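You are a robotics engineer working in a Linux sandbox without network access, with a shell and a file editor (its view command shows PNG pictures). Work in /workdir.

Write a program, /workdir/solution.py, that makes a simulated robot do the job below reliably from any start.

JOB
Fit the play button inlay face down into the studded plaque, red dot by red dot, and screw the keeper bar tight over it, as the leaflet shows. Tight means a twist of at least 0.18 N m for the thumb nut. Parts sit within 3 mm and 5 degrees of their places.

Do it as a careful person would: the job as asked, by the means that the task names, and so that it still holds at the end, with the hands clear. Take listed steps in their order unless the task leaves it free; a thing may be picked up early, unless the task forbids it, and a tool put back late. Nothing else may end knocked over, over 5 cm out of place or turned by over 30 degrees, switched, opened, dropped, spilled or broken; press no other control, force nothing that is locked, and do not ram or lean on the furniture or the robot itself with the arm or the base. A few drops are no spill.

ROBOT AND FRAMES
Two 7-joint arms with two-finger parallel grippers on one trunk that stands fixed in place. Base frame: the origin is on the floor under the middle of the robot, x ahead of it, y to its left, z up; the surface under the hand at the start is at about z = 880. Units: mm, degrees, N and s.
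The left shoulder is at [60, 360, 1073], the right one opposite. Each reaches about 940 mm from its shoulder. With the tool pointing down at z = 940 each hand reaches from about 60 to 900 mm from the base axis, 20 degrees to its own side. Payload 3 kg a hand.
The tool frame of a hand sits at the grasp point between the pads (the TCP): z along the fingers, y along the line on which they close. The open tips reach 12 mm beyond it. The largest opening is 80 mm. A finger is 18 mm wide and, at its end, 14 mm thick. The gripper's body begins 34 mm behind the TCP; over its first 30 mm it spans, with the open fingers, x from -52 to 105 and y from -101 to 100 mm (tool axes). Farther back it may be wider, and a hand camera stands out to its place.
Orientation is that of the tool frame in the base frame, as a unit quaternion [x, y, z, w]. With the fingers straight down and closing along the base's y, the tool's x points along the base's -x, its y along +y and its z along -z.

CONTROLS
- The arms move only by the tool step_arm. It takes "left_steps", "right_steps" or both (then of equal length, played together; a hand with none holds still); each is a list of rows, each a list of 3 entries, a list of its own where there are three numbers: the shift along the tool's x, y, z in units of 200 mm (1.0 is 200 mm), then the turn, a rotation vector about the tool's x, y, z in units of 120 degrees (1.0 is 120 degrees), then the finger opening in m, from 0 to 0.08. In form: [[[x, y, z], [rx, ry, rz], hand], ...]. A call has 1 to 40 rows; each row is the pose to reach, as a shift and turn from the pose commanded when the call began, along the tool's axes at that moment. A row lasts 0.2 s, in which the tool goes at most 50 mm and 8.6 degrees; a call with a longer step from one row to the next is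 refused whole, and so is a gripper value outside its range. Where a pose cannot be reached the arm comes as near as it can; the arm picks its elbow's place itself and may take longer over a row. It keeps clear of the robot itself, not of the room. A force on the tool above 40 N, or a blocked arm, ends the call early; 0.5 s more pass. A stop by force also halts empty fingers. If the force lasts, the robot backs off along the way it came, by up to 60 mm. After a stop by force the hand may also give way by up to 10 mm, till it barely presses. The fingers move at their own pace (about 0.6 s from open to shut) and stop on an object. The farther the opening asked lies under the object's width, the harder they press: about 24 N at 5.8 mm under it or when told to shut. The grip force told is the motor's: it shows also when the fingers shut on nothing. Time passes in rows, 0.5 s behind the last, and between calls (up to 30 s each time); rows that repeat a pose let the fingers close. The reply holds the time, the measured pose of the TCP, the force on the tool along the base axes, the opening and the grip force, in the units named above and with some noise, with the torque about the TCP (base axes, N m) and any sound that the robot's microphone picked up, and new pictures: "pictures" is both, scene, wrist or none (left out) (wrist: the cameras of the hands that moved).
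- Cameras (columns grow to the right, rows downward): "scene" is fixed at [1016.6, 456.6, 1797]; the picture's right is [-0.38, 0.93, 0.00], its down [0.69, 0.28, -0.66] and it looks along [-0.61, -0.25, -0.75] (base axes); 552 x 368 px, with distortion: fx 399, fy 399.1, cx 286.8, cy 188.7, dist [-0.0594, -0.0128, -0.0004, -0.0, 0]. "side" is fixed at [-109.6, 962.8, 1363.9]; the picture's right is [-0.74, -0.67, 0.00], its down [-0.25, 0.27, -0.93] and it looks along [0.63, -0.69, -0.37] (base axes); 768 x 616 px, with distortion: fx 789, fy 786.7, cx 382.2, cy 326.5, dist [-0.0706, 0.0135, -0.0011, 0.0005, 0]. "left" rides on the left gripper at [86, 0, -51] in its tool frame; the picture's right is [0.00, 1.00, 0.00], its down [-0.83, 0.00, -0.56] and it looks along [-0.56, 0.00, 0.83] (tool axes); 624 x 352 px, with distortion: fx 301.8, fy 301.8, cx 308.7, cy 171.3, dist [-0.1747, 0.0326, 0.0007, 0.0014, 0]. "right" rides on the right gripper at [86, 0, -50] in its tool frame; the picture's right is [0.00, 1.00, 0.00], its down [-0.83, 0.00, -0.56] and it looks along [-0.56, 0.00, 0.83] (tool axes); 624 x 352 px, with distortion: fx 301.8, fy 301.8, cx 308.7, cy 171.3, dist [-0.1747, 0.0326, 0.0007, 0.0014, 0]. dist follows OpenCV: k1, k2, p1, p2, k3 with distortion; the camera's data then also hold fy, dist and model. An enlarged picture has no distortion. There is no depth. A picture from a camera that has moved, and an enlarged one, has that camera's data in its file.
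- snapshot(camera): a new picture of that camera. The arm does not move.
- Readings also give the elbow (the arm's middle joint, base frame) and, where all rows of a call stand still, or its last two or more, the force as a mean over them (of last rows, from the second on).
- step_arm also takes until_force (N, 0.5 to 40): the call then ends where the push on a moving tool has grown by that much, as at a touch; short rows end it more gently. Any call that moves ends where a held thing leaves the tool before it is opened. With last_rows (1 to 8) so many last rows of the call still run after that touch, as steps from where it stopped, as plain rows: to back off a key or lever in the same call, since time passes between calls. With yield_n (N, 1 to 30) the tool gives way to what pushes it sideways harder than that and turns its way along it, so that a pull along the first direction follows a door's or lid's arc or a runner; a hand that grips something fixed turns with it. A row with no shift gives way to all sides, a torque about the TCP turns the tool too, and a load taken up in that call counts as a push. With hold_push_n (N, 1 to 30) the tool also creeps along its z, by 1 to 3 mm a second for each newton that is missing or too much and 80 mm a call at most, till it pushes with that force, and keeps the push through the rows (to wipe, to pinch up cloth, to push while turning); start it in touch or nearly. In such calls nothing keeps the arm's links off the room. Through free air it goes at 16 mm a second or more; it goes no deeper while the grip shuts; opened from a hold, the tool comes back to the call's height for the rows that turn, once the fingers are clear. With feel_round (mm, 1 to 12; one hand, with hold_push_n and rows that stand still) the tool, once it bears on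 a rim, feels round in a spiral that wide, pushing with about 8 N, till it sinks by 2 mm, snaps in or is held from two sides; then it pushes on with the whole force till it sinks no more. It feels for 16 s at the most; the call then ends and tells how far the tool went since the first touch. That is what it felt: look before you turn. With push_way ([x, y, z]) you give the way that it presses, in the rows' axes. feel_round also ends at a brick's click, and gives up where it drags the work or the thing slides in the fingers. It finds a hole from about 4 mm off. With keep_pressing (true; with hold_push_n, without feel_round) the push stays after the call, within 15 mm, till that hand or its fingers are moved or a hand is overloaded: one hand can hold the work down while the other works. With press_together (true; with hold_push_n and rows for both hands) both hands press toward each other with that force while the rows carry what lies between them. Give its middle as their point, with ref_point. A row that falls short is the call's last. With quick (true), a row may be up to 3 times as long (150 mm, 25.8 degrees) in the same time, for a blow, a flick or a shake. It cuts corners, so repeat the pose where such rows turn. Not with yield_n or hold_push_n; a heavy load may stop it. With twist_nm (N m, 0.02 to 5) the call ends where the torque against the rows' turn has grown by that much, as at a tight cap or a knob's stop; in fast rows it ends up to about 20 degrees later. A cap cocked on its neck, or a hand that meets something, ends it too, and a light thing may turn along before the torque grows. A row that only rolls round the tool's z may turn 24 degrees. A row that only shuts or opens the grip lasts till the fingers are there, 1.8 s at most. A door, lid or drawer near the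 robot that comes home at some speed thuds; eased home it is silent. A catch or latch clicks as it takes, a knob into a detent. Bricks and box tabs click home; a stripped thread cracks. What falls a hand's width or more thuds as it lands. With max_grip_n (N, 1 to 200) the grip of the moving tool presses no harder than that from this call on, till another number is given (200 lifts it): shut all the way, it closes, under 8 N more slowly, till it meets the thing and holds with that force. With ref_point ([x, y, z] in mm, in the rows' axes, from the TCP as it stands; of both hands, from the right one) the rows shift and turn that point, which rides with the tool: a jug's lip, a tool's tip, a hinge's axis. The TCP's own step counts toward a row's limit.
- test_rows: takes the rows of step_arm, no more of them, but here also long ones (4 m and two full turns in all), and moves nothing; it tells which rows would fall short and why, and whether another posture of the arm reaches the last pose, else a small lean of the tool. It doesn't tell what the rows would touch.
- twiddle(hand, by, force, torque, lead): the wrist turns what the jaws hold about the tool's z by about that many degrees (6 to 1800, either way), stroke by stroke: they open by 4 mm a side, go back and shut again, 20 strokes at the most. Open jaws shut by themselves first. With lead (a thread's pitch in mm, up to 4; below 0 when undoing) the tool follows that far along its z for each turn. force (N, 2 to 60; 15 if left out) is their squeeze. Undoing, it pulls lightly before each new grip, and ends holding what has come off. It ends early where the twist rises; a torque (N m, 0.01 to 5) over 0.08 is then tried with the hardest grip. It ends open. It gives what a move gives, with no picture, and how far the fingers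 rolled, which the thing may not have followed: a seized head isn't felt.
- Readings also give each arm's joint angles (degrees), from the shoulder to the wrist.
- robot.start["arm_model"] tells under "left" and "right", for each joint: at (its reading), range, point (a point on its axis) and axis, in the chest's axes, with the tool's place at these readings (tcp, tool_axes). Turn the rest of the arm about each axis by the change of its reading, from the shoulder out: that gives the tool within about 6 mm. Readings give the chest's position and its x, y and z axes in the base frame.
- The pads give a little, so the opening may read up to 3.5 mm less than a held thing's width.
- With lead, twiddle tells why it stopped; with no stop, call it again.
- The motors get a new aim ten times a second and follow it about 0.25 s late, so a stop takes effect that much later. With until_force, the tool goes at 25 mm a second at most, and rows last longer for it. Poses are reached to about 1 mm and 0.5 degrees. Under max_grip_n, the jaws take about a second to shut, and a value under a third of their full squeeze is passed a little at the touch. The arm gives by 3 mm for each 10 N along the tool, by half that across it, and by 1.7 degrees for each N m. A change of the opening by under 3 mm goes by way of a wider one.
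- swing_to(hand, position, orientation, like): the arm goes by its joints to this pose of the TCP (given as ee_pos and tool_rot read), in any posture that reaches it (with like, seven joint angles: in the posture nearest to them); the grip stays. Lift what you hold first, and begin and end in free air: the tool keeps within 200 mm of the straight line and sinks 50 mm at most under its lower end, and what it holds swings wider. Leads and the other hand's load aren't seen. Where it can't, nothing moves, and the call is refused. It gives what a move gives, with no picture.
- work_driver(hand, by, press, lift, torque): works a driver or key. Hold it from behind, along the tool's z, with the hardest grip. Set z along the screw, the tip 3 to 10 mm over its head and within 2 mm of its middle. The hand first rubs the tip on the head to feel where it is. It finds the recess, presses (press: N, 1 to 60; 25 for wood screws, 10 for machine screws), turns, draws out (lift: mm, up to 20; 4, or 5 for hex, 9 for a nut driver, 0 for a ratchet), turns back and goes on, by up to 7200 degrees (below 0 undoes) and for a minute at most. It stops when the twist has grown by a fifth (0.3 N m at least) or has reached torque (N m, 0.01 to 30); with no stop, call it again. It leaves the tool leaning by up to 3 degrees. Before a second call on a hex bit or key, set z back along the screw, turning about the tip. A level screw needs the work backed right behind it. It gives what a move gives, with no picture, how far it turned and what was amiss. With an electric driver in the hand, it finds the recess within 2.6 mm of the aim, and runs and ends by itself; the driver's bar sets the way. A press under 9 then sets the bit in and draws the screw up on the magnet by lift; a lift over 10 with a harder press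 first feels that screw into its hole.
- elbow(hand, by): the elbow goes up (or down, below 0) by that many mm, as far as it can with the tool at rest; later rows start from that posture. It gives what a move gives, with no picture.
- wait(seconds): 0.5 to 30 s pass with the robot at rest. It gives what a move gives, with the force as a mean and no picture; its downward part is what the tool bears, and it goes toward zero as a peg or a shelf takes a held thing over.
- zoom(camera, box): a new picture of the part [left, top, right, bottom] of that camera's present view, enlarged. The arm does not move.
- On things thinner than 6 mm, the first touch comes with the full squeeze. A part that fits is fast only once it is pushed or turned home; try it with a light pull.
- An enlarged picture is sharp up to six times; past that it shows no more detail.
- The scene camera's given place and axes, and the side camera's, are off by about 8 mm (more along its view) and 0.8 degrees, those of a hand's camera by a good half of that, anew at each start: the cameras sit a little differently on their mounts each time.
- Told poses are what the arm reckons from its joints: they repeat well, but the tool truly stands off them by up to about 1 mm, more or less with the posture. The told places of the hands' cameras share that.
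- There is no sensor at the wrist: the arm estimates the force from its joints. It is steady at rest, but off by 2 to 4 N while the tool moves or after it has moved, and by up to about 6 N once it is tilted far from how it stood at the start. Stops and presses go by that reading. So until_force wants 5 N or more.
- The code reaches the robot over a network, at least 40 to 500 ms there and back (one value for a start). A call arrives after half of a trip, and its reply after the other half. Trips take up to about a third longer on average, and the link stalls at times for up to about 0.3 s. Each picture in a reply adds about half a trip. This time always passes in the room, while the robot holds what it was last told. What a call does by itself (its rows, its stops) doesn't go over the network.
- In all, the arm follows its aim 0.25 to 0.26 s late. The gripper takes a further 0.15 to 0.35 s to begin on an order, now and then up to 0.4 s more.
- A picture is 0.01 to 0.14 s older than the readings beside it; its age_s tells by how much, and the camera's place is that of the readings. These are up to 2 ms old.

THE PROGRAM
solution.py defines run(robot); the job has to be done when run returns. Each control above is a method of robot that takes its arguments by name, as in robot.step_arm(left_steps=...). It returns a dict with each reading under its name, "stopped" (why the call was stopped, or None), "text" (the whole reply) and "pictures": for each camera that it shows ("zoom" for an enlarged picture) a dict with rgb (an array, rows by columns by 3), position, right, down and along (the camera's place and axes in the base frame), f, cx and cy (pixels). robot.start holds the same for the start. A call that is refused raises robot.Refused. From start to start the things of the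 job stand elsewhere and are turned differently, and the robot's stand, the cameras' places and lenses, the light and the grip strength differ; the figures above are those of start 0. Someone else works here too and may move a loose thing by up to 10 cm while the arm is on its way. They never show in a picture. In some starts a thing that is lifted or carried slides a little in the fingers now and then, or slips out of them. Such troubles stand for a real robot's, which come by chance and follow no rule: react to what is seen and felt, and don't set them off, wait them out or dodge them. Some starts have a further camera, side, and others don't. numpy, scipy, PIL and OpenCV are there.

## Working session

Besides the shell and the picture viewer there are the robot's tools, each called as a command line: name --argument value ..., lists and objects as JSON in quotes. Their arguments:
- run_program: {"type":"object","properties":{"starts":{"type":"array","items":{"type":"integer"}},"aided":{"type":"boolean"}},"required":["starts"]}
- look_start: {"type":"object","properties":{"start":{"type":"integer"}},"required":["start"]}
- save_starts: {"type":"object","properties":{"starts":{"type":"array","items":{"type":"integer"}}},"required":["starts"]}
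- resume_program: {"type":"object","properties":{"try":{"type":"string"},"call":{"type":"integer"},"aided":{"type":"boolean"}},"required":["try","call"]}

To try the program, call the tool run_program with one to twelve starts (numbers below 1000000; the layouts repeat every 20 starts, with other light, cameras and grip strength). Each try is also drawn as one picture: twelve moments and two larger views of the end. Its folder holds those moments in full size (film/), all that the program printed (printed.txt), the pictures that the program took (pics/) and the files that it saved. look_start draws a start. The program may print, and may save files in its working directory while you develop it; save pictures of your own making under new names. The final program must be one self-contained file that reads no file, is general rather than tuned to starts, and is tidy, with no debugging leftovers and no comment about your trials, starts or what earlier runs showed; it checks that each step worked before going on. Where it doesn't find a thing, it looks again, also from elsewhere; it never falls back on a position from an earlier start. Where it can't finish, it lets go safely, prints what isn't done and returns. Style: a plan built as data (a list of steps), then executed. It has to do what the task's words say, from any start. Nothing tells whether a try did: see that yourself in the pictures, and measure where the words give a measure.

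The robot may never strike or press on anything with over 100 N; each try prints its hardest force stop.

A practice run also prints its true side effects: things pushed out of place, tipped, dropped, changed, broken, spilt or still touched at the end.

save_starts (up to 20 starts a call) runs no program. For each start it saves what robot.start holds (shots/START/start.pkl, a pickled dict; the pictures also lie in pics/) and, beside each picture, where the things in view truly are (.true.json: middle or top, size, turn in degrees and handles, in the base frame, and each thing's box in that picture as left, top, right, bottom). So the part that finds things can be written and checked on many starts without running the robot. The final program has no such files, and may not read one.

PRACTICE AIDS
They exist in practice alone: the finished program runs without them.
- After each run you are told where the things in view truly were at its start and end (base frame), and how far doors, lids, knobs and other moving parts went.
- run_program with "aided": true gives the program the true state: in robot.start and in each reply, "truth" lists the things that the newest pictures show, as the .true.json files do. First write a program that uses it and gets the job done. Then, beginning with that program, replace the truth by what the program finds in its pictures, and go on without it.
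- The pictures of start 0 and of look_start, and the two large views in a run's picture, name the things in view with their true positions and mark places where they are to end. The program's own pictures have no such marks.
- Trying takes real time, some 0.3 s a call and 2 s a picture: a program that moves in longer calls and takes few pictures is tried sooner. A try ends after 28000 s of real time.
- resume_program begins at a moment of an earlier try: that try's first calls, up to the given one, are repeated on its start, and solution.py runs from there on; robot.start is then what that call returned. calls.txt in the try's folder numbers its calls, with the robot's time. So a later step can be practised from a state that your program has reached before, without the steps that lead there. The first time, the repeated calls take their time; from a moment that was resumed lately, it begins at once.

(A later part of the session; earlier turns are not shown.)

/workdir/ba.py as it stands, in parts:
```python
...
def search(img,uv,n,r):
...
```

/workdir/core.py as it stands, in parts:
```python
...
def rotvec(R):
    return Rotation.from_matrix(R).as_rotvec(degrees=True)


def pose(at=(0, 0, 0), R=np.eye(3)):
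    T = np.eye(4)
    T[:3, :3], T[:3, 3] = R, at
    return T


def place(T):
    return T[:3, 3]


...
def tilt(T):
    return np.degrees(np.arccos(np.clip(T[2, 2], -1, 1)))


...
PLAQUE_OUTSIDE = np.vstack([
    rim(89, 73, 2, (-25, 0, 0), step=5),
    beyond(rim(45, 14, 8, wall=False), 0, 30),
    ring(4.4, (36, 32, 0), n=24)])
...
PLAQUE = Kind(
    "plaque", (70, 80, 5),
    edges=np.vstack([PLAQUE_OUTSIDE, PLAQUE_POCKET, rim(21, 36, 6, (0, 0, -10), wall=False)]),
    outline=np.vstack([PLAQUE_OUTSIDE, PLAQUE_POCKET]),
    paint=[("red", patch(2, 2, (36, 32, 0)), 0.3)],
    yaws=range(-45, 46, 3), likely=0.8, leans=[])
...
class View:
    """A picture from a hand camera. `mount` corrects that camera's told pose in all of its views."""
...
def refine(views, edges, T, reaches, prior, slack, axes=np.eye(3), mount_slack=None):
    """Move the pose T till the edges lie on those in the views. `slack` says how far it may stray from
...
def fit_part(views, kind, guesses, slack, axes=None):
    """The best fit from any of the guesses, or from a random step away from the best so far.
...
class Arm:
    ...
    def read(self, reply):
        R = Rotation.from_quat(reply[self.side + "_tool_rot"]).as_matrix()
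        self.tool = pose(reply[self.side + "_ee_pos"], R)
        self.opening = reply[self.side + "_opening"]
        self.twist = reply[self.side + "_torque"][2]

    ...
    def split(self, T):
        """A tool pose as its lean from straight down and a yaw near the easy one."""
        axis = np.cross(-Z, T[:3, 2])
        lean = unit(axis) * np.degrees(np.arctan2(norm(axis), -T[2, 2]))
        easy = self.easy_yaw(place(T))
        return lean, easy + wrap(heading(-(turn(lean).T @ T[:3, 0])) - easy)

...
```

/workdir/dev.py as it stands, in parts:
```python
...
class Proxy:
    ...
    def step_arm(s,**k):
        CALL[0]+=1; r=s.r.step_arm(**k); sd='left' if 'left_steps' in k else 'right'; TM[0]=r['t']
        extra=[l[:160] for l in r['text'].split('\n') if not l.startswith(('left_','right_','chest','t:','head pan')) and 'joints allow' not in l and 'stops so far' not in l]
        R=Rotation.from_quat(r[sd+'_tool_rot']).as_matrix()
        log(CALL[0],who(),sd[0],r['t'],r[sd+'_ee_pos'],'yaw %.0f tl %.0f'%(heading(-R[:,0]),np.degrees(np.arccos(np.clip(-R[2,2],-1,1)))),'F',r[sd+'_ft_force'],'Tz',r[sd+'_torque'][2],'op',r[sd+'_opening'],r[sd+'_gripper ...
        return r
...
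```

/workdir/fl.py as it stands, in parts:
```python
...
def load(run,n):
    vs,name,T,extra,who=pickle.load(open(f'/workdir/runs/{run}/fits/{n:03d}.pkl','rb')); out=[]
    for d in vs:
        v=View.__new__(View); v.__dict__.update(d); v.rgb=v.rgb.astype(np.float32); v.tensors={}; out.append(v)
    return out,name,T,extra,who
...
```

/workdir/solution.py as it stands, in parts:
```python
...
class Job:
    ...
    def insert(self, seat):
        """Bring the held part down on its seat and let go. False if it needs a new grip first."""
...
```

View /workdir/runs/031_start256/film/11_876s.png

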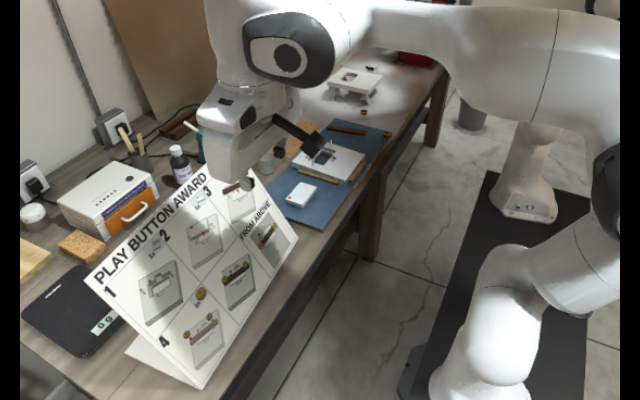

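```bash
cd /workdir; python3 - <<'E'
import glob,re,collections
for f in sorted(glob.glob('runs/*/dbg.txt')):
    if not any(k in f for k in ('012_start0/','012_start1/','014_start42','015_start57','015_start59','020_start129','021_start162','023_start182','025_start207','026_start215','014_start43')): continue
    L=open(f).read().split('\n')
    c=collections.defaultdict(list)
    for l in L:
        m=re.match(r'\d+ (\S*)>fingers (\w) ([\d.]+) (\[.*?\]) yaw (\S+) tl (\d+) F (\[.*?\]) Tz (\S+) op ([\d.]+) (\S+)',l)
        if m: c[m[1].split('>')[-1]].append((float(m[9]),float(m[10])))
    print(f[5:-8], 'insert',[a for a,b in c['insert']],'stroke',sorted(set(a for a,b in c['stroke'])),'take',c['take'][:1])
E
grep -h -A6 -E "insert>fingers .* op 5[67]" runs/026_start207/dbg.txt runs/027_start129/dbg.txt runs/023_start182/dbg.txt runs/012_start1/dbg.txt runs/026_start215/dbg.txt | cut -c1-220
```

```text
012_start0 insert [56.6, 32.3, 34.2, 34.2] stroke [] take [(53.6, 23.9)]
012_start1 insert [56.6, 32.3, 34.9, 34.3] stroke [] take [(53.4, 24.7)]
014_start42 insert [56.5, 32.3, 34.3, 35.0] stroke [34.1, 34.3, 34.5, 34.8, 35.0] take [(53.5, 23.1)]
014_start43 insert [59.5, 32.2, 34.8, 34.8] stroke [34.1, 34.2, 34.3, 34.5, 34.6, 34.7, 34.8] take [(53.6, 21.2)]
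015_start57 insert [57.6, 32.1, 34.8, 35.1] stroke [34.2, 34.5, 34.8, 35.1] take [(53.4, 29.7)]
015_start59 insert [57.6, 32.4, 34.2, 34.2] stroke [34.2, 34.5, 34.8, 35.1] take [(53.4, 22.2)]
020_start129 insert [57.5, 32.3, 34.9, 34.3] stroke [34.2, 34.3, 34.7, 34.9, 35.0] take [(53.6, 24.4)]
021_start162 insert [56.9] stroke [] take [(53.4, 29.1)]
023_start182 insert [57.5, 32.1] stroke [] take [(53.4, 36.2)]
025_start207 insert [57.2] stroke [] take [(53.3, 31.5)]
026_start215 insert [57.6] stroke [] take [(53.5, 22.0)]
50 install>insert>fingers l 119.2 [680.0, -30.7, 918.8] yaw -90 tl 10 F [0.1, 0.2, -1.3] Tz 0.13 op 56.9 0.1 j7 -45  lag [-0.3  0.1  3.9]
51 install>insert>travel>move l 121.2 [679.9, -30.4, 972.5] yaw -90 tl 10 F [0.3, -0.9, -2.4] Tz 0.07 op 59.8 0.0 j7 -46  lag [-0.4  0.4  0.1]
52 install>sits>travel>move l 122.7 [679.9, -29.7, 972.5] yaw -90 tl 0 F [0.0, -0.3, -1.6] Tz -0.01 op 59.4 0.0 j7 -48  lag [-0.1 -0.3  0.1]
   TRUE [('lay', [679.0, -29.0, 910.0], -90.0, 0), ('bar', [694.0, -184.0, 899.0], 10.0, 0), ('nut', [603.0, -333.0, 886.0], -147.0, 0), ('nut', [535.0, -273.0, 890.0], 91.0, 40)]
   FIT11 c53 install>sits>measure_plaque plaque [680.2 -28.6 914.5] yaw 0.1 tilt 0.0 q 0.63 s 101
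   TRUE [('lay', [679.0, -29.0, 910.0], -90.0, 0), ('bar', [694.0, -184.0, 899.0], 10.0, 0), ('nut', [603.0, -333.0, 886.0], -147.0, 0), ('nut', [535.0, -273.0, 890.0], 91.0, 40)]
   FIT12 c54 install>sits>measure_seat inlay [679.5 -28.5 910.2] yaw 90.0 tilt 0.2 q 0.74 s 53
--
40 install>insert>fingers l 83.8 [529.8, 68.8, 919.1] yaw -90 tl 10 F [-0.1, -0.6, 1.3] Tz 0.13 op 57.3 0.2 j7 -45  lag [0.1 0.2 0. ]
41 install>insert>travel>move l 85.5 [529.0, 68.2, 972.7] yaw -90 tl 10 F [-0.1, -0.2, -1.1] Tz 0.19 op 59.3 0.0 j7 -48  lag [-0.7 -0.4  0.3]
42 install>sits>travel>move l 86.7 [530.5, 69.8, 972.4] yaw -90 tl 0 F [-0.7, 0.4, -0.7] Tz 0.2 op 59.3 0.0 j7 -56  lag [ 0.8 -0.1  0. ]
   TRUE [('lay', [530.0, 70.0, 910.0], -90.0, 0), ('bar', [505.0, -65.0, 899.0], 0.0, 0), ('nut', [496.0, -200.0, 892.0], 22.0, 56), ('nut', [428.0, 185.0, 901.0], -60.0, 0)]
   FIT9 c43 install>sits>measure_plaque plaque [529.9  69.8 914.2] yaw 0.0 tilt 0.1 q 0.61 s 95
   TRUE [('lay', [530.0, 70.0, 910.0], -90.0, 0), ('bar', [505.0, -65.0, 899.0], 0.0, 0), ('nut', [496.0, -200.0, 892.0], 22.0, 56), ('nut', [428.0, 185.0, 901.0], -60.0, 0)]
   FIT10 c44 install>sits>measure_seat inlay [529.8  69.7 909.7] yaw 90.1 tilt 0.1 q 0.76 s 56
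--
40 install>insert>fingers l 77.8 [580.6, -29.6, 919.2] yaw -90 tl 0 F [-0.5, 0.2, -0.4] Tz -0.01 op 57.5 0.0 j7 -47  lag [ 0.2 -0.1 -0.1]
41 install>insert>travel>move l 79.6 [579.7, -29.5, 972.3] yaw -90 tl 0 F [0.0, 0.5, -2.3] Tz -0.01 op 61.5 0.0 j7 -48  lag [-0.7 -0.  -0.1]
42 install>sits>travel>move l 81.1 [579.6, -29.7, 972.2] yaw -90 tl 0 F [0.7, -0.1, -0.8] Tz -0.07 op 58.8 0.0 j7 -48  lag [ 0.1  0.  -0.2]
   TRUE [('lay', [581.0, -30.0, 910.0], -90.0, 0), ('bar', [644.0, -226.0, 899.0], 165.0, 0), ('nut', [473.0, -238.0, 901.0], 30.0, 0), ('nut', [490.0, -326.0, 886.0], 78.0, 0)]
   FIT9 c43 install>sits>measure_plaque plaque [579.7 -29.2 914.7] yaw -0.0 tilt 0.0 q 0.66 s 110
   TRUE [('lay', [581.0, -30.0, 910.0], -90.0, 0), ('bar', [644.0, -226.0, 899.0], 165.0, 0), ('nut', [473.0, -238.0, 901.0], 30.0, 0), ('nut', [490.0, -326.0, 886.0], 78.0, 0)]
   FIT10 c44 install>sits>measure_seat inlay [580.3 -29.9 910.8] yaw 90.0 tilt 0.4 q 0.75 s 54
--
40 install>insert>fingers l 67.4 [530.0, 20.1, 918.8] yaw -90 tl 0 F [0.4, -0.7, 2.7] Tz 0.31 op 56.6 0.0 j7 -52  lag [0.  0.1 0. ]
41 install>insert>travel>move l 69.1 [530.2, 20.0, 971.8] yaw -90 tl 0 F [0.8, -0.9, 0.3] Tz 0.12 op 61.4 0.0 j7 -53  lag [ 0.2 -0.  -0.1]
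   TRUE [('lay', [530.0, 21.0, 910.0], -90.0, 0), ('bar', [379.0, -141.0, 890.0], 89.0, 90), ('nut', [625.0, -231.0, 890.0], 174.0, 39), ('nut', [498.0, -167.0, 901.0], -173.0, 0)]
   FIT9 c42 install>measure_plaque plaque [531.6  20.5 913.8] yaw -0.4 tilt 0.0 q 0.65 s 106
   TRUE [('lay', [530.0, 21.0, 910.0], -90.0, 0), ('bar', [379.0, -141.0, 890.0], 89.0, 90), ('nut', [625.0, -231.0, 890.0], 174.0, 39), ('nut', [498.0, -167.0, 901.0], -173.0, 0)]
   FIT10 c43 install>measure_seat inlay [530.9  20.5 909.6] yaw 89.3 tilt 0.2 q 0.77 s 57
## done: fit the inlay into the pocket
--
150 install>insert>fingers l 312.4 [630.3, 68.0, 919.0] yaw -90 tl 10 F [-0.1, 0.6, 0.7] Tz -0.05 op 57.6 0.0 j7 -51  lag [ 0.1 -0.3  0. ]
151 install>insert>travel>move l 314.2 [630.1, 68.3, 972.1] yaw -90 tl 10 F [-0.1, 0.4, 0.4] Tz -0.12 op 59.4 0.0 j7 -53  lag [-0.1 -0.  -0.1]
152 install>sits>travel>move l 315.5 [630.5, 70.1, 972.2] yaw -90 tl 0 F [0.5, 0.4, -0.7] Tz 0.01 op 59.4 0.1 j7 -60  lag [0.3 0.  0. ]
   TRUE [('lay', [631.0, 70.0, 910.0], -90.0, 0), ('bar', [553.0, -119.0, 899.0], -115.0, 0), ('nut', [595.0, 174.0, 901.0], 96.0, 0), ('nut', [660.0, -43.0, 901.0], 157.0, 0)]
   FIT33 c153 install>sits>measure_plaque plaque [630.6  70.  913.8] yaw -0.1 tilt 0.0 q 0.64 s 102
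   TRUE [('lay', [631.0, 70.0, 910.0], -90.0, 0), ('bar', [553.0, -119.0, 899.0], -115.0, 0), ('nut', [595.0, 174.0, 901.0], 96.0, 0), ('nut', [660.0, -43.0, 901.0], 157.0, 0)]
   FIT34 c154 install>sits>measure_seat inlay [630.9  70.  910. ] yaw 89.9 tilt 0.3 q 0.75 s 54
```

```bash
cd /workdir; python3 - <<'E'
import glob,re
# plaque shift between the fit before the inlay's insertion and the next fit
for f in sorted(glob.glob('runs/*/dbg.txt')):
    L=open(f).read().split('\n')
    for i,l in enumerate(L):
        m=re.match(r'\d+ \S*insert>fingers (\w) ([\d.]+) (\[.*?\]) yaw (\S+) tl (\d+) F (\[.*?\]) Tz (\S+) op ([\d.]+)',l)
        if m and 54<float(m[8])<63:
            g=lambda x:[float(v) for v in re.search(r'plaque \[(.*?)\]',x)[1].split()]+[float(re.search(r'yaw (\S+)',x)[1]),float(re.search(r' q (\S+)',x)[1])]
            a=g([x for x in L[:i] if 'measure_plaque' in x][-1]); b=[x for x in L[i:] if 'measure_plaque' in x]
            if b:
                b=g(b[0]); print('BLOCK' if float(m[8])<58 else '     ',f[5:-8],[round(v-u,1) for u,v in zip(a,b)][:4],b[4])
E
```

```text
BLOCK 012_start0 [-0.2, 0.5, 0.1, 0.1] 0.64
BLOCK 012_start1 [1.0, 0.7, -0.1, -0.1] 0.65
      012_start11 [0.4, -0.1, 0.1, 0.0] 0.62
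      012_start14 [0.0, -0.1, 0.0, 0.0] 0.65
      012_start4 [0.0, -0.1, 0.2, 0.1] 0.63
BLOCK 014_start42 [0.1, 0.1, -0.1, 0.0] 0.64
      014_start43 [0.0, 0.7, 0.4, 0.0] 0.65
      014_start45 [-0.2, 0.5, 0.1, -0.1] 0.66
      014_start46 [0.4, 0.6, -0.2, -0.0] 0.63
      014_start47 [-0.2, 0.3, 0.3, 0.0] 0.65
      014_start48 [0.4, -0.3, 0.1, 0.1] 0.63
      014_start49 [0.2, 0.5, 0.3, 0.0] 0.68
      014_start50 [0.2, 0.1, 0.4, 0.0] 0.63
      014_start52 [0.2, 0.7, 0.0, 0.0] 0.63
      014_start53 [0.2, 0.4, -0.1, -0.1] 0.65
      014_start55 [0.3, 0.1, 0.3, 0.0] 0.64
      014_start56 [0.6, 0.0, 0.2, 0.0] 0.67
BLOCK 015_start57 [0.2, 0.1, 0.0, -0.0] 0.65
BLOCK 015_start59 [-0.2, 0.6, 0.1, -0.1] 0.66
      015_start60 [0.3, 0.2, 0.4, 0.0] 0.65
      015_start61 [0.0, 0.3, 0.1, 0.0] 0.64
      015_start64 [0.1, -0.3, -0.1, 0.0] 0.65
      015_start67 [-0.2, 0.3, 0.1, 0.0] 0.65
      015_start69 [0.7, 0.0, 0.0, 0.0] 0.63
      015_start70 [-0.1, 0.0, -0.4, 0.0] 0.62
      015_start71 [-0.1, 0.4, 0.0, -0.1] 0.64
      015_start72 [-0.2, 0.1, 0.0, 0.1] 0.61
      015_start74 [0.2, 0.5, 0.3, 0.1] 0.64
      016_start80 [0.4, 0.2, 0.5, -0.1] 0.58
      016_start83 [0.0, 0.3, 0.3, 0.1] 0.65
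      016_start86 [0.5, 0.5, 0.2, 0.0] 0.65
      016_start93 [-0.4, 0.0, 0.4, 0.1] 0.64
      016_start96 [0.7, 0.4, -0.3, 0.1] 0.67
      016_start97 [0.6, 0.2, -0.2, 0.1] 0.63
      017_start102 [0.1, -0.2, 0.0, 0.0] 0.64
      017_start103 [0.1, 0.0, -0.2, 0.0] 0.65
      017_start83 [-1.0, -0.2, 0.1, 0.1] 0.65
      017_start93 [0.2, 0.6, 0.2, -0.1] 0.64
      017_start95 [-0.2, 0.1, 0.5, 0.0] 0.61
      017_start96 [0.5, -0.3, 0.5, 0.0] 0.66
      017_start97 [-0.1, -0.2, 0.1, 0.0] 0.68
      018_start102 [-0.4, -0.3, -0.1, 0.0] 0.64
      018_start108 [0.0, 0.1, 0.0, 0.1] 0.63
      018_start82 [-0.1, -0.2, 0.3, -0.0] 0.63
      018_start85 [0.6, 0.2, -0.2, 0.0] 0.64
      018_start96 [0.5, 0.0, 0.0, 0.0] 0.68
      020_start120 [0.7, -0.2, -0.3, 0.0] 0.66
      020_start121 [-0.9, 0.5, -0.2, 0.1] 0.67
      020_start124 [0.3, 0.2, -0.2, -0.0] 0.59
      020_start125 [-0.1, 0.3, -0.2, 0.0] 0.66
BLOCK 020_start129 [0.0, -0.1, 0.3, 0.0] 0.65
      020_start86 [-0.1, 0.0, -0.1, 0.0] 0.66
      021_start140 [0.0, 0.0, 0.2, 0.0] 0.69
      021_start142 [-0.1, -0.2, 0.1, 0.0] 0.63
      021_start147 [0.3, 0.0, 0.1, 0.0] 0.62
      021_start148 [0.3, -0.1, 0.2, 0.0] 0.68
      021_start153 [-0.3, 0.1, 0.0, -0.1] 0.61
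      021_start155 [0.4, 0.0, 0.3, -0.0] 0.65
BLOCK 021_start162 [0.4, 0.1, 0.0, -0.1] 0.65
      022_start160 [-0.2, 0.0, 0.4, 0.1] 0.63
      022_start165 [0.0, -0.1, 0.1, 0.0] 0.63
      022_start166 [0.5, -0.3, 0.6, -0.1] 0.64
      022_start169 [-0.1, 0.1, 0.0, 0.0] 0.63
      022_start173 [-0.3, 0.1, 0.1, 0.0] 0.59
      022_start175 [-0.1, -0.1, 0.3, -0.1] 0.64
      022_start177 [0.6, -0.3, 0.3, 0.0] 0.62
      022_start179 [0.4, 0.2, -0.1, 0.0] 0.63
      023_start180 [0.5, 0.2, 0.1, 0.0] 0.69
BLOCK 023_start182 [0.2, 0.5, 0.3, 0.0] 0.66
      023_start184 [-0.1, 0.3, 0.1, 0.0] 0.62
      023_start187 [0.4, 0.2, -0.1, 0.0] 0.67
      023_start190 [-0.6, -0.1, 0.3, 0.0] 0.63
      023_start192 [0.0, -0.1, 0.0, -0.1] 0.63
      023_start195 [-0.1, 0.0, 0.2, 0.0] 0.63
BLOCK 025_start207 [0.3, 0.0, 0.4, -0.1] 0.64
BLOCK 026_start207 [0.2, 0.8, 0.1, 0.0] 0.63
      026_start210 [-0.2, 0.3, 0.1, 0.1] 0.61
BLOCK 026_start215 [0.4, -0.1, -0.4, 0.0] 0.64
      026_start217 [0.1, 0.3, 0.1, 0.0] 0.66
BLOCK 027_start129 [0.2, -0.1, -0.2, 0.1] 0.61
      027_start208 [0.3, -0.2, 0.2, 0.0] 0.62
      027_start217 [-0.1, -0.2, 0.2, -0.1] 0.65
      027_start219 [0.1, 0.1, 0.2, 0.0] 0.63
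      031_start246 [0.8, 0.3, -0.1, 0.1] 0.63
BLOCK 031_start256 [1.0, -0.4, -0.2, -0.7] 0.26
      031_start268 [-0.4, -0.2, -0.1, 0.0] 0.64
```

```bash
cd /workdir; sed -n 62,69p runs/031_start256/calls.txt | cut -c1-200; cat > exp_rel.py <<'E'
import sys; sys.path.insert(0,'/workdir')
import numpy as np, json
from scipy.spatial.transform import Rotation
def run(robot):
    MODE=json.load(open('/workdir/mode.json'))
    def show(tag,r):
        tr={t['name'][-6:]:(t['centre'],t['yaw'],t['tilt']) for t in r.get('truth',[]) if t['name'] in('studded plaque','play button inlay')}
        print(tag,r['t'],r['left_ee_pos'],'op',r['left_opening'],r['left_gripper_force'],r['left_ft_force'],tr)
    R=Rotation.from_quat(robot.start['left_tool_rot']).as_matrix(); up=R.T@[0,0,1]
    show('start',robot.start)
    for rows in MODE:
        r=robot.step_arm(left_steps=[[list(up*z/200),[0,0,0],o/1000] for z,o in rows],pictures='wrist'); show(str(rows),r)
E
echo '[[[0,56.5]],[[0,56.5]],[[0,60]],[[0,66]],[[2,66]],[[2,66]],[[2,66]],[[3,66]],[[5,66]]]' > mode.json
echo "import sys; sys.path.insert(0,'/workdir')
from exp_rel import run" > solution.py
```

```text
62 129.8 s zoom
63 131.6 s step_arm
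64 132.6 s step_arm
65 135.8 s step_arm
66 137.3 s step_arm
67 139.0 s step_arm
68 140.2 s step_arm
69 140.3 s zoom
```

resume_program --try "031_start256" --call 65 --aided true

```text
start 256: the program ran to its end; ended at 145 s after 9 calls; force stops 0; side effects: pb plaque is still touched; picture: runs/032_start256/film.png
truly, at the start (base frame, mm): play button inlay middle [605.0, 95.0, 908.0], turned -90.0 degrees; keeper bar middle [637.0, -274.0, 899.0], turned -170.0 degrees; thumb nut middle [503.0, -305.0, 901.0], turned -136.0 degrees; thumb nut middle [624.0, -350.0, 890.0], turned 140.0 degrees; paint pyramid middle [676.0, -530.0, 903.0], turned -91.0 degrees; painted plaque middle [739.0, -573.0, 936.0], turned -90.0 degrees; paint pyramid middle [693.0, -635.0, 903.0], turned -79.0 degrees; paint pyramid middle [798.0, -520.0, 903.0], turned -52.0 degrees; studded plaque middle [605.0, -80.0, 918.0], turned -90.0 degrees; button kit board middle [605.0, -80.0, 892.0], turned -90.0 degrees; paint pyramid middle [817.0, -634.0, 903.0], turned -82.0 degrees
truly, at the end (base frame, mm): play button inlay middle [631.0, -79.0, 923.0], turned -90.0 degrees; keeper bar middle [637.0, -274.0, 899.0], turned -170.0 degrees; thumb nut middle [503.0, -305.0, 901.0], turned -136.0 degrees; thumb nut middle [640.0, -434.0, 886.0], turned 128.0 degrees; studded plaque middle [605.0, -80.0, 931.0], turned -90.0 degrees; button kit board middle [605.0, -80.0, 892.0], turned -90.0 degrees; mixing cup middle [775.0, 15.0, 908.0], turned -90.0 degrees; cork mat middle [850.0, -175.0, 882.0], turned -88.0 degrees; resin mould middle [790.0, 175.0, 888.0], turned -90.0 degrees; glue gun trigger middle [929.0, 65.0, 935.0], slid to -0.0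 (shut 0.0, open 10.0); hot glue gun middle [924.0, 65.0, 949.0], turned 180.0 degrees; glue gun switch middle [943.0, 65.0, 1001.0], slid to 0.0 (shut 0.0, open 8.0); opal play button middle [1040.0, -135.0, 887.0], turned -92.0 degrees; resin bottle middle [950.0, 185.0, 946.0], turned -80.0 degrees; paint pyramid middle [676.0, -530.0, 903.0], turned -91.0 degrees; lid middle [950.0, 185.0, 1008.0], turned -80.0 degrees
truly, parts that move: glue gun switch slides from 0 (shut) to 8 (open) mm: 0 at the start, 0 to 0 on the way, 0 at the end; glue gun trigger slides from 0 (shut) to 10 (open) mm: -0 at the start, -0 to -0 on the way, -0 at the end
start 135.8 [630.5, -80.2, 918.3] op 53.3 26.1 [-0.9, -0.9, 0.0] {' inlay': ([630.0, -80.0, 910.0], -90.0, 0), 'plaque': ([605.0, -80.0, 918.0], -90.0, 0)}
[[0, 56.5]] 137.3 [630.5, -80.2, 918.3] op 56.8 0.0 [-1.1, -0.9, -0.2] {' inlay': ([630.0, -80.0, 910.0], -90.0, 0), 'plaque': ([605.0, -80.0, 918.0], -90.0, 0)}
[[0, 56.5]] 138.2 [630.5, -80.2, 918.3] op 56.8 0.0 [-1.3, -1.1, -0.4] {' inlay': ([630.0, -80.0, 910.0], -90.0, 0), 'plaque': ([605.0, -80.0, 918.0], -90.0, 0)}
[[0, 60]] 139.6 [630.5, -80.2, 918.3] op 59.9 0.0 [-1.4, -0.9, -0.4] {' inlay': ([630.0, -80.0, 910.0], -90.0, 0), 'plaque': ([605.0, -80.0, 918.0], -90.0, 0)}
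[[0, 66]] 140.9 [630.5, -80.2, 918.3] op 62.3 0.0 [-1.4, -0.6, -0.4] {' inlay': ([630.0, -80.0, 910.0], -90.0, 0), 'plaque': ([605.0, -80.0, 918.0], -90.0, 0)}
[[2, 66]] 141.7 [630.5, -80.3, 919.0] op 62.3 0.0 [-1.3, 0.1, -3.5] {' inlay': ([630.0, -80.0, 911.0], -90.0, 0), 'plaque': ([605.0, -80.0, 919.0], -90.0, 0)}
[[2, 66]] 142.6 [630.7, -80.2, 921.8] op 62.3 0.0 [-1.1, 0.1, -3.6] {' inlay': ([630.0, -80.0, 913.0], -90.0, 0), 'plaque': ([605.0, -80.0, 921.0], -90.0, 0)}
[[2, 66]] 143.5 [630.8, -80.2, 923.7] op 62.3 0.1 [-0.2, -0.4, -2.6] {' inlay': ([630.0, -80.0, 915.0], -90.0, 0), 'plaque': ([605.0, -80.0, 923.0], -90.0, 0)}
[[3, 66]] 144.3 [630.9, -80.1, 926.0] op 62.3 0.0 [-1.0, 0.6, -3.3] {' inlay': ([631.0, -80.0, 918.0], -90.0, 0), 'plaque': ([606.0, -80.0, 926.0], -90.0, 0)}
[[5, 66]] 145.2 [631.1, -80.1, 931.3] op 62.3 0.0 [-0.2, 0.6, -3.6] {' inlay': ([631.0, -80.0, 923.0], -90.0, 0), 'plaque': ([606.0, -80.0, 931.0], -90.0, 0)}
```

```bash
cd /workdir; echo '[[[0,59]],[[0,59]],[[0,59]],[[0,0]],[[0,59]],[[0,59]],[[0,0]],[[0,59]],[[0,59]],[[0,0]],[[0,59]],[[0,59]],[[0,0]],[[0,59]],[[0,59]],[[0,0]],[[0,59]],[[0,59]],[[0,0]],[[0,59]],[[0,59]],[[0,0]],[[0,59]],[[0,59]],[[0,0]],[[0,59]],[[0,59]],[[0,0]],[[0,59]],[[0,59]],[[0,0]],[[0,59]],[[0,59]],[[0,0]],[[0,59]],[[0,59]]]' > mode.json; sed -i "s/,pictures='wrist'//; s/,r\['left_ft_force'\],tr)/)/; s/r\['left_ee_pos'\],//" exp_rel.py
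```

```text
(no output)
```

resume_program --try "031_start256" --call 65 --aided true

```text
start 256: the program ran to its end; ended at 186 s after 36 calls; force stops 0; side effects: none; picture: runs/033_start256/film.png
truly, at the start (base frame, mm): play button inlay middle [605.0, 95.0, 908.0], turned -90.0 degrees; keeper bar middle [637.0, -274.0, 899.0], turned -170.0 degrees; thumb nut middle [503.0, -305.0, 901.0], turned -136.0 degrees; thumb nut middle [624.0, -350.0, 890.0], turned 140.0 degrees; paint pyramid middle [676.0, -530.0, 903.0], turned -91.0 degrees; painted plaque middle [739.0, -573.0, 936.0], turned -90.0 degrees; paint pyramid middle [693.0, -635.0, 903.0], turned -79.0 degrees; paint pyramid middle [798.0, -520.0, 903.0], turned -52.0 degrees; studded plaque middle [605.0, -80.0, 918.0], turned -90.0 degrees; button kit board middle [605.0, -80.0, 892.0], turned -90.0 degrees; paint pyramid middle [817.0, -634.0, 903.0], turned -82.0 degrees
truly, at the end (base frame, mm): play button inlay middle [630.0, -80.0, 910.0], turned -90.0 degrees; keeper bar middle [637.0, -274.0, 899.0], turned -170.0 degrees; thumb nut middle [503.0, -305.0, 901.0], turned -136.0 degrees; thumb nut middle [640.0, -434.0, 886.0], turned 128.0 degrees; studded plaque middle [605.0, -80.0, 918.0], turned -90.0 degrees; button kit board middle [605.0, -80.0, 892.0], turned -90.0 degrees; mixing cup middle [775.0, 15.0, 908.0], turned -90.0 degrees; cork mat middle [850.0, -175.0, 882.0], turned -88.0 degrees; resin mould middle [790.0, 175.0, 888.0], turned -90.0 degrees; glue gun trigger middle [929.0, 65.0, 935.0], slid to -0.0 (shut 0.0, open 10.0); hot glue gun middle [924.0, 65.0, 949.0], turned 180.0 degrees; glue gun switch middle [943.0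, 65.0, 1001.0], slid to 0.0 (shut 0.0, open 8.0); opal play button middle [1040.0, -135.0, 887.0], turned -92.0 degrees; resin bottle middle [950.0, 185.0, 946.0], turned -80.0 degrees; paint pyramid middle [676.0, -530.0, 903.0], turned -91.0 degrees; parts tray middle [1040.0, -190.0, 886.0], turned -92.0 degrees
truly, parts that move: glue gun trigger slides from 0 (shut) to 10 (open) mm: -0 at the start, -0 to -0 on the way, -0 at the end; glue gun switch slides from 0 (shut) to 8 (open) mm: 0 at the start, 0 to 0 on the way, 0 at the end
start 135.8 op 53.3 26.1
[[0, 59]] 137.3 op 56.7 0.0
[[0, 59]] 138.6 op 57.5 0.0
[[0, 59]] 139.9 op 56.8 0.0
[[0, 0]] 141.9 op 53.3 25.6
[[0, 59]] 143.1 op 56.8 0.1
[[0, 59]] 144.4 op 57.4 0.1
[[0, 0]] 146.3 op 53.3 25.4
[[0, 59]] 147.8 op 56.8 0.1
[[0, 59]] 149.2 op 57.4 0.0
[[0, 0]] 151.1 op 53.3 26.0
[[0, 59]] 152.5 op 59.4 0.0
[[0, 59]] 153.3 op 59.4 0.0
[[0, 0]] 155.1 op 53.3 26.5
[[0, 59]] 156.3 op 56.7 0.3
[[0, 59]] 157.6 op 57.3 0.2
[[0, 0]] 159.0 op 53.3 25.0
[[0, 59]] 160.2 op 56.7 0.1
[[0, 59]] 161.5 op 57.4 0.1
[[0, 0]] 163.3 op 53.3 25.5
[[0, 59]] 164.5 op 59.4 0.0
[[0, 59]] 165.3 op 59.4 0.0
[[0, 0]] 167.0 op 53.3 26.3
[[0, 59]] 168.5 op 59.4 0.0
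[[0, 59]] 169.3 op 59.4 0.1
[[0, 0]] 170.9 op 53.3 26.1
[[0, 59]] 173.1 op 56.8 0.0
[[0, 59]] 175.1 op 57.4 0.0
[[0, 0]] 176.8 op 53.3 25.8
[[0, 59]] 178.0 op 59.4 0.0
[[0, 59]] 178.8 op 59.4 0.1
[[0, 0]] 180.6 op 53.3 26.2
[[0, 59]] 182.0 op 59.4 0.0
[[0, 59]] 182.8 op 59.4 0.1
[[0, 0]] 184.5 op 53.3 25.8
[[0, 59]] 185.5 op 59.4 0.0
[[0, 59]] 186.3 op 59.4 0.2
```

```bash
cd /workdir; python3 - <<'E'
import json
m=[]
for i in range(8): m+=[[[0,57]],[[0,57]],[[0,0]]]
for i in range(8): m+=[[[0,59],[0,59],[2,59],[4,59]],[[-4,None]],[[0,0]]]
json.dump(m,open('mode.json','w'))
E
cat > exp_rel.py <<'E'
import sys; sys.path.insert(0,'/workdir')
import numpy as np, json
from scipy.spatial.transform import Rotation
def run(robot):
    MODE=json.load(open('/workdir/mode.json'))
    R=Rotation.from_quat(robot.start['left_tool_rot']).as_matrix(); up=R.T@[0,0,1]; t=robot.start['t']
    for rows in MODE:
        r=robot.step_arm(left_steps=[[list(up*z/200),[0,0,0],(59 if o is None else o)/1000] for z,o in rows])
        z=[k['centre'][2] for k in r.get('truth',[]) if k['name']=='studded plaque']
        print(rows[-1],'%.1f'%(r['t']-t),r['left_opening'],z,end='\n' if rows[-1][1]==0 else ' | '); t=r['t']
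E
```

```text
(no output)
```

resume_program --try "031_start256" --call 65 --aided true

```text
start 256: the program ran to its end; ended at 204 s after 48 calls; force stops 0; side effects: pb inlay is still touched; picture: runs/034_start256/film.png
truly, at the start (base frame, mm): play button inlay middle [605.0, 95.0, 908.0], turned -90.0 degrees; keeper bar middle [637.0, -274.0, 899.0], turned -170.0 degrees; thumb nut middle [503.0, -305.0, 901.0], turned -136.0 degrees; thumb nut middle [624.0, -350.0, 890.0], turned 140.0 degrees; paint pyramid middle [676.0, -530.0, 903.0], turned -91.0 degrees; painted plaque middle [739.0, -573.0, 936.0], turned -90.0 degrees; paint pyramid middle [693.0, -635.0, 903.0], turned -79.0 degrees; paint pyramid middle [798.0, -520.0, 903.0], turned -52.0 degrees; studded plaque middle [605.0, -80.0, 918.0], turned -90.0 degrees; button kit board middle [605.0, -80.0, 892.0], turned -90.0 degrees; paint pyramid middle [817.0, -634.0, 903.0], turned -82.0 degrees
truly, at the end (base frame, mm): play button inlay middle [630.0, -80.0, 910.0], turned -90.0 degrees; keeper bar middle [637.0, -274.0, 899.0], turned -170.0 degrees; thumb nut middle [503.0, -305.0, 901.0], turned -136.0 degrees; thumb nut middle [640.0, -434.0, 886.0], turned 128.0 degrees; studded plaque middle [605.0, -80.0, 918.0], turned -90.0 degrees; button kit board middle [605.0, -80.0, 892.0], turned -90.0 degrees; mixing cup middle [775.0, 15.0, 908.0], turned -90.0 degrees; cork mat middle [850.0, -175.0, 882.0], turned -88.0 degrees; resin mould middle [790.0, 175.0, 888.0], turned -90.0 degrees; glue gun trigger middle [929.0, 65.0, 935.0], slid to -0.0 (shut 0.0, open 10.0); hot glue gun middle [924.0, 65.0, 949.0], turned 180.0 degrees; glue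 gun switch middle [943.0, 65.0, 1001.0], slid to 0.0 (shut 0.0, open 8.0); opal play button middle [1040.0, -135.0, 887.0], turned -92.0 degrees; resin bottle middle [950.0, 185.0, 946.0], turned -80.0 degrees; paint pyramid middle [676.0, -530.0, 903.0], turned -91.0 degrees; parts tray middle [1040.0, -190.0, 886.0], turned -92.0 degrees
truly, parts that move: glue gun trigger slides from 0 (shut) to 10 (open) mm: -0 at the start, -0 to -0 on the way, -0 at the end; glue gun switch slides from 0 (shut) to 8 (open) mm: 0 at the start, 0 to 0 on the way, 0 at the end
[0, 57] 1.5 56.8 [918.0] | [0, 57] 0.8 56.8 [918.0] | [0, 0] 1.7 53.3 [918.0]
[0, 57] 1.4 57.4 [918.0] | [0, 57] 0.8 57.4 [918.0] | [0, 0] 1.5 53.3 [918.0]
[0, 57] 1.3 57.4 [918.0] | [0, 57] 0.8 57.4 [918.0] | [0, 0] 1.7 53.3 [918.0]
[0, 57] 1.4 57.4 [918.0] | [0, 57] 0.8 57.4 [918.0] | [0, 0] 1.5 53.3 [918.0]
[0, 57] 1.3 57.4 [918.0] | [0, 57] 0.9 57.4 [918.0] | [0, 0] 1.7 53.3 [918.0]
[0, 57] 1.3 57.4 [918.0] | [0, 57] 0.9 57.4 [918.0] | [0, 0] 1.5 53.3 [918.0]
[0, 57] 1.3 57.4 [918.0] | [0, 57] 0.8 57.4 [918.0] | [0, 0] 1.7 53.3 [918.0]
[0, 57] 1.4 54.7 [918.0] | [0, 57] 1.3 56.7 [918.0] | [0, 0] 1.7 53.3 [918.0]
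[4, 59] 1.8 59.4 [918.0] | [-4, None] 0.9 59.4 [918.0] | [0, 0] 1.6 53.3 [918.0]
[4, 59] 2.4 57.3 [918.0] | [-4, None] 1.3 57.5 [918.0] | [0, 0] 1.5 53.3 [918.0]
[4, 59] 1.8 59.4 [918.0] | [-4, None] 0.8 59.4 [918.0] | [0, 0] 1.8 53.3 [918.0]
[4, 59] 2.0 59.4 [918.0] | [-4, None] 0.8 59.4 [918.0] | [0, 0] 1.7 53.3 [918.0]
[4, 59] 1.8 59.4 [918.0] | [-4, None] 0.8 59.4 [918.0] | [0, 0] 1.8 53.3 [918.0]
[4, 59] 2.7 58.2 [918.0] | [-4, None] 0.8 58.2 [918.0] | [0, 0] 1.8 53.3 [918.0]
[4, 59] 1.8 59.4 [918.0] | [-4, None] 0.8 59.4 [918.0] | [0, 0] 1.7 53.3 [918.0]
[4, 59] 1.8 59.4 [918.0] | [-4, None] 0.8 59.4 [918.0] | [0, 0] 1.8 53.3 [918.0]
```

```bash
cd /workdir; python3 - <<'E'
import json
m=[]
for i in range(14): m+=[[[0,59]],[[0,None]],[[0,None]],[[0,0]]]
json.dump(m,open('mode.json','w'))
E
sed -i "s/(59 if o is None else o)/(op if o is None else o)/; s/; t=r\['t'\]/; t=r['t']; op=r['left_opening'] if rows[-1][1] else op/" exp_rel.py; cat exp_rel.py | tail -4
```

```text
    for rows in MODE:
        r=robot.step_arm(left_steps=[[list(up*z/200),[0,0,0],(op if o is None else o)/1000] for z,o in rows])
        z=[k['centre'][2] for k in r.get('truth',[]) if k['name']=='studded plaque']
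        print(rows[-1],'%.1f'%(r['t']-t),r['left_opening'],z,end='\n' if rows[-1][1]==0 else ' | '); t=r['t']; op=r['left_opening'] if rows[-1][1] else op
```

resume_program --try "031_start256" --call 65 --aided true

```text
start 256: the program ran to its end; ended at 209 s after 56 calls; force stops 0; side effects: pb inlay is still touched; picture: runs/035_start256/film.png
truly, at the start (base frame, mm): play button inlay middle [605.0, 95.0, 908.0], turned -90.0 degrees; keeper bar middle [637.0, -274.0, 899.0], turned -170.0 degrees; thumb nut middle [503.0, -305.0, 901.0], turned -136.0 degrees; thumb nut middle [624.0, -350.0, 890.0], turned 140.0 degrees; paint pyramid middle [676.0, -530.0, 903.0], turned -91.0 degrees; painted plaque middle [739.0, -573.0, 936.0], turned -90.0 degrees; paint pyramid middle [693.0, -635.0, 903.0], turned -79.0 degrees; paint pyramid middle [798.0, -520.0, 903.0], turned -52.0 degrees; studded plaque middle [605.0, -80.0, 918.0], turned -90.0 degrees; button kit board middle [605.0, -80.0, 892.0], turned -90.0 degrees; paint pyramid middle [817.0, -634.0, 903.0], turned -82.0 degrees
truly, at the end (base frame, mm): play button inlay middle [630.0, -80.0, 910.0], turned -90.0 degrees; keeper bar middle [637.0, -274.0, 899.0], turned -170.0 degrees; thumb nut middle [503.0, -305.0, 901.0], turned -136.0 degrees; thumb nut middle [640.0, -434.0, 886.0], turned 128.0 degrees; studded plaque middle [605.0, -80.0, 918.0], turned -90.0 degrees; button kit board middle [605.0, -80.0, 892.0], turned -90.0 degrees; mixing cup middle [775.0, 15.0, 908.0], turned -90.0 degrees; cork mat middle [850.0, -175.0, 882.0], turned -88.0 degrees; resin mould middle [790.0, 175.0, 888.0], turned -90.0 degrees; glue gun trigger middle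 [929.0, 65.0, 935.0], slid to -0.0 (shut 0.0, open 10.0); hot glue gun middle [924.0, 65.0, 949.0], turned 180.0 degrees; glue gun switch middle [943.0, 65.0, 1001.0], slid to 0.0 (shut 0.0, open 8.0); opal play button middle [1040.0, -135.0, 887.0], turned -92.0 degrees; resin bottle middle [950.0, 185.0, 946.0], turned -80.0 degrees; paint pyramid middle [676.0, -530.0, 903.0], turned -91.0 degrees; parts tray middle [1040.0, -190.0, 886.0], turned -92.0 degrees
truly, parts that move: glue gun trigger slides from 0 (shut) to 10 (open) mm: -0 at the start, -0 to -0 on the way, -0 at the end; glue gun switch slides from 0 (shut) to 8 (open) mm: 0 at the start, 0 to 0 on the way, 0 at the end
[0, 59] 1.5 56.7 [918.0] | [0, None] 1.9 57.0 [918.0] | [0, None] 0.8 57.0 [918.0] | [0, 0] 1.8 53.3 [918.0]
[0, 59] 1.2 56.7 [918.0] | [0, None] 1.3 57.0 [918.0] | [0, None] 0.8 57.0 [918.0] | [0, 0] 1.7 53.3 [918.0]
[0, 59] 2.1 61.3 [918.0] | [0, None] 1.3 60.1 [918.0] | [0, None] 1.4 60.8 [918.0] | [0, 0] 1.8 53.3 [918.0]
[0, 59] 1.6 56.8 [918.0] | [0, None] 1.5 57.0 [918.0] | [0, None] 0.8 57.0 [918.0] | [0, 0] 1.5 53.3 [918.0]
[0, 59] 1.2 59.4 [918.0] | [0, None] 0.8 59.4 [918.0] | [0, None] 0.9 59.4 [918.0] | [0, 0] 1.7 53.3 [918.0]
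[0, 59] 1.0 59.4 [918.0] | [0, None] 0.8 59.4 [918.0] | [0, None] 0.8 59.4 [918.0] | [0, 0] 1.6 53.3 [918.0]
[0, 59] 1.5 57.5 [918.0] | [0, None] 1.0 55.3 [918.0] | [0, None] 1.5 57.3 [918.0] | [0, 0] 1.7 53.3 [918.0]
[0, 59] 1.3 56.7 [918.0] | [0, None] 1.7 57.0 [918.0] | [0, None] 0.8 57.0 [918.0] | [0, 0] 1.7 53.3 [918.0]
[0, 59] 2.1 57.4 [918.0] | [0, None] 0.8 57.4 [918.0] | [0, None] 0.8 57.4 [918.0] | [0, 0] 1.7 53.3 [918.0]
[0, 59] 1.3 56.6 [918.0] | [0, None] 1.3 56.8 [918.0] | [0, None] 0.8 56.8 [918.0] | [0, 0] 1.9 53.3 [918.0]
[0, 59] 1.6 61.7 [918.0] | [0, None] 1.2 61.5 [918.0] | [0, None] 0.8 61.5 [918.0] | [0, 0] 1.9 53.3 [918.0]
[0, 59] 1.2 59.4 [918.0] | [0, None] 0.8 59.4 [918.0] | [0, None] 0.8 59.4 [918.0] | [0, 0] 1.8 53.3 [918.0]
[0, 59] 1.2 59.4 [918.0] | [0, None] 0.8 59.4 [918.0] | [0, None] 0.8 59.4 [918.0] | [0, 0] 1.7 53.3 [918.0]
[0, 59] 1.2 59.4 [918.0] | [0, None] 0.9 59.4 [918.0] | [0, None] 0.8 59.4 [918.0] | [0, 0] 1.7 53.3 [918.0]
```

```bash
cd /workdir; cp good_029.py solution.py; grep -l "plaque is not seen where" runs/*/dbg.txt runs/*/printed.txt; grep -h "measure_plaque" runs/0[12]*/dbg.txt runs/03[01]*/dbg.txt | grep -o " q [0-9.]*" | sort | uniq -c | head -20; cat > t8.py <<'E'
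import pickle,glob,numpy as np
from core import *
np.set_printoptions(suppress=True,precision=1)
def load(f):
    vs,name,T,extra,who=pickle.load(open(f,'rb')); out=[]
    for d in vs:
        v=View.__new__(View); v.__dict__.update(d); v.rgb=v.rgb.astype(np.float32); v.tensors={}; out.append(v)
    return out,name,T,extra,who
for f in sorted(glob.glob('runs/031_start256/fits/*.pkl'))[:60]:
    vs,name,T,extra,who=load(f)
    if 'measure_plaque' not in who: continue
    P=extra[0]
    r=[]
    for reaches,slack in (((8,8,6,6,4,4,3,2,1.5,1,1),(6,6,6,3,3,3)),):
        fit=refine(vs,PLAQUE.edges,P,reaches,P,slack); r.append((place(fit.pose),rotvec(fit.pose[:3,:3]),round(fit.quality,2)))
    fit=fit_part(vs,PLAQUE,[P],(6,6,6,3,3,3)); r.append((place(fit.pose),rotvec(fit.pose[:3,:3]),round(fit.quality,2)))
    print(f[-7:],r)
E
python3 t8.py
```

```text
runs/031_start256/dbg.txt
runs/031_start256/printed.txt
      1  q 0.26
      1  q 0.39
      6  q 0.40
      3  q 0.41
      5  q 0.42
      4  q 0.43
      4  q 0.44
      1  q 0.58
      2  q 0.59
      2  q 0.60
      8  q 0.61
     18  q 0.62
     24  q 0.63
     21  q 0.64
     22  q 0.65
     15  q 0.66
      8  q 0.67
      9  q 0.68
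      6  q 0.69
      6  q 0.70
013.pkl [(array([630.6, -79.2, 914.4]), array([0.3, 0.1, 0. ]), np.float64(0.89)), (array([630.6, -79.2, 914.4]), array([0.3, 0.1, 0. ]), np.float64(0.89))]
014.pkl [(array([632. , -78.6, 920.7]), array([ 0.2, -3.1, -0.3]), np.float64(0.59)), (array([632. , -78.6, 920.7]), array([ 0.2, -3.1, -0.3]), np.float64(0.59))]
023.pkl [(array([630.8, -78.5, 920.3]), array([ 0.3, -3.1, -0.3]), np.float64(0.85)), (array([630.8, -78.5, 920.3]), array([ 0.3, -3.1, -0.3]), np.float64(0.85))]
029.pkl [(array([630.9, -79.1, 920.7]), array([ 0.3, -3.1, -0.3]), np.float64(0.86)), (array([630.9, -79.1, 920.7]), array([ 0.3, -3.1, -0.3]), np.float64(0.86))]
035.pkl [(array([631.4, -78.6, 920.9]), array([ 0.2, -3.2, -0.3]), np.float64(0.84)), (array([631.4, -78.6, 920.9]), array([ 0.2, -3.2, -0.3]), np.float64(0.84))]
041.pkl [(array([631. , -78.7, 920.9]), array([ 0.3, -3.1, -0.3]), np.float64(0.85)), (array([631. , -78.7, 920.9]), array([ 0.3, -3.1, -0.3]), np.float64(0.85))]
047.pkl [(array([631.2, -79. , 920.6]), array([ 0.3, -3.1, -0.3]), np.float64(0.85)), (array([631.2, -79. , 920.6]), array([ 0.3, -3.1, -0.3]), np.float64(0.85))]
053.pkl [(array([631. , -79. , 920.5]), array([ 0.3, -3.1, -0.3]), np.float64(0.83)), (array([631. , -79.1, 920.5]), array([ 0.3, -3.1, -0.3]), np.float64(0.83))]
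059.pkl [(array([631.1, -78.6, 920.6]), array([ 0.3, -3.1, -0.3]), np.float64(0.84)), (array([631.1, -78.6, 920.6]), array([ 0.3, -3.1, -0.3]), np.float64(0.84))]
```

```bash
cd /workdir; cat > t8.py <<'E'
import pickle,glob,re,numpy as np
from multiprocessing import Pool
from core import *
import core
np.set_printoptions(suppress=True,precision=1)
def load(f):
    vs,name,T,extra,who=pickle.load(open(f,'rb')); out=[]
    for d in vs:
        v=View.__new__(View); v.__dict__.update(d); v.rgb=v.rgb.astype(np.float32); v.tensors={}; out.append(v)
    return out,name,T,extra,who
def one(a):
    f,seated=a
    try: vs,name,T,extra,who=load(f)
    except Exception: return None
    P=extra[0]; e=PLAQUE_OUTSIDE if seated else PLAQUE.edges
    a=refine(vs,e,P,(4,3,2,1.5,1,1),P,(1.5, 1.5, 0.5, 0.02, 0.02, 1))
    b=refine(vs,e,P,(8,8,6,6,4,4,3,2,1.5,1,1),P,(6,6,6,3,3,3))
    return f,a.quality,b.quality,tilt(b.pose),b.pose[2,3]-P[2,3]
jobs=[]
for d in sorted(glob.glob('runs/01[4-9]*/dbg.txt')+glob.glob('runs/02*/dbg.txt')+glob.glob('runs/031*/dbg.txt')):
    seated=False
    for l in open(d):
        if 'done: fit the inlay' in l: seated=True
        m=re.match(r'\s+FIT(\d+) .*measure_plaque',l)
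        if m: jobs.append((d[:-7]+'fits/%03d.pkl'%int(m[1]),seated))
cv2.setNumThreads(1)
with Pool() as p: R=[r for r in p.map(one,jobs) if r]
good=[r for r in R if '031_start256' not in r[0]]
print(len(good)); A=np.array([r[1:] for r in good])
print('tilt pct',np.percentile(A[:,2],[50,90,99,100]),'dz',np.percentile(A[:,3],[0,1,50,99,100]),'gain*100',100*np.percentile(A[:,1]-A[:,0],[0,50,99,100]))
for r in sorted(good,key=lambda r:-r[3])[:8]: print(r[0],np.round(r[1:],2).tolist())
E
time python3 t8.py
```

```text
1171
tilt pct [0.2 0.3 1.7 2.4] dz [-1.2 -0.5  0.1  2.3  4.3] gain*100 [-30.1   0.6   6.1  15.1]
runs/022_start175/fits/076.pkl [0.8, 0.53, 2.4, 2.25]
runs/015_start60/fits/043.pkl [0.93, 0.63, 2.29, 1.62]
runs/021_start155/fits/022.pkl [0.86, 0.6, 2.24, 3.56]
runs/021_start140/fits/018.pkl [0.83, 0.69, 2.24, 3.97]
runs/021_start140/fits/028.pkl [0.85, 0.69, 2.21, 4.29]
runs/021_start155/fits/019.pkl [0.86, 0.6, 2.19, 3.77]
runs/021_start142/fits/015.pkl [0.87, 0.59, 2.14, 3.44]
runs/021_start142/fits/047.pkl [0.87, 0.61, 2.13, 3.28]
real	1m52.398s
user	2m57.790s
sys	0m41.291s
```

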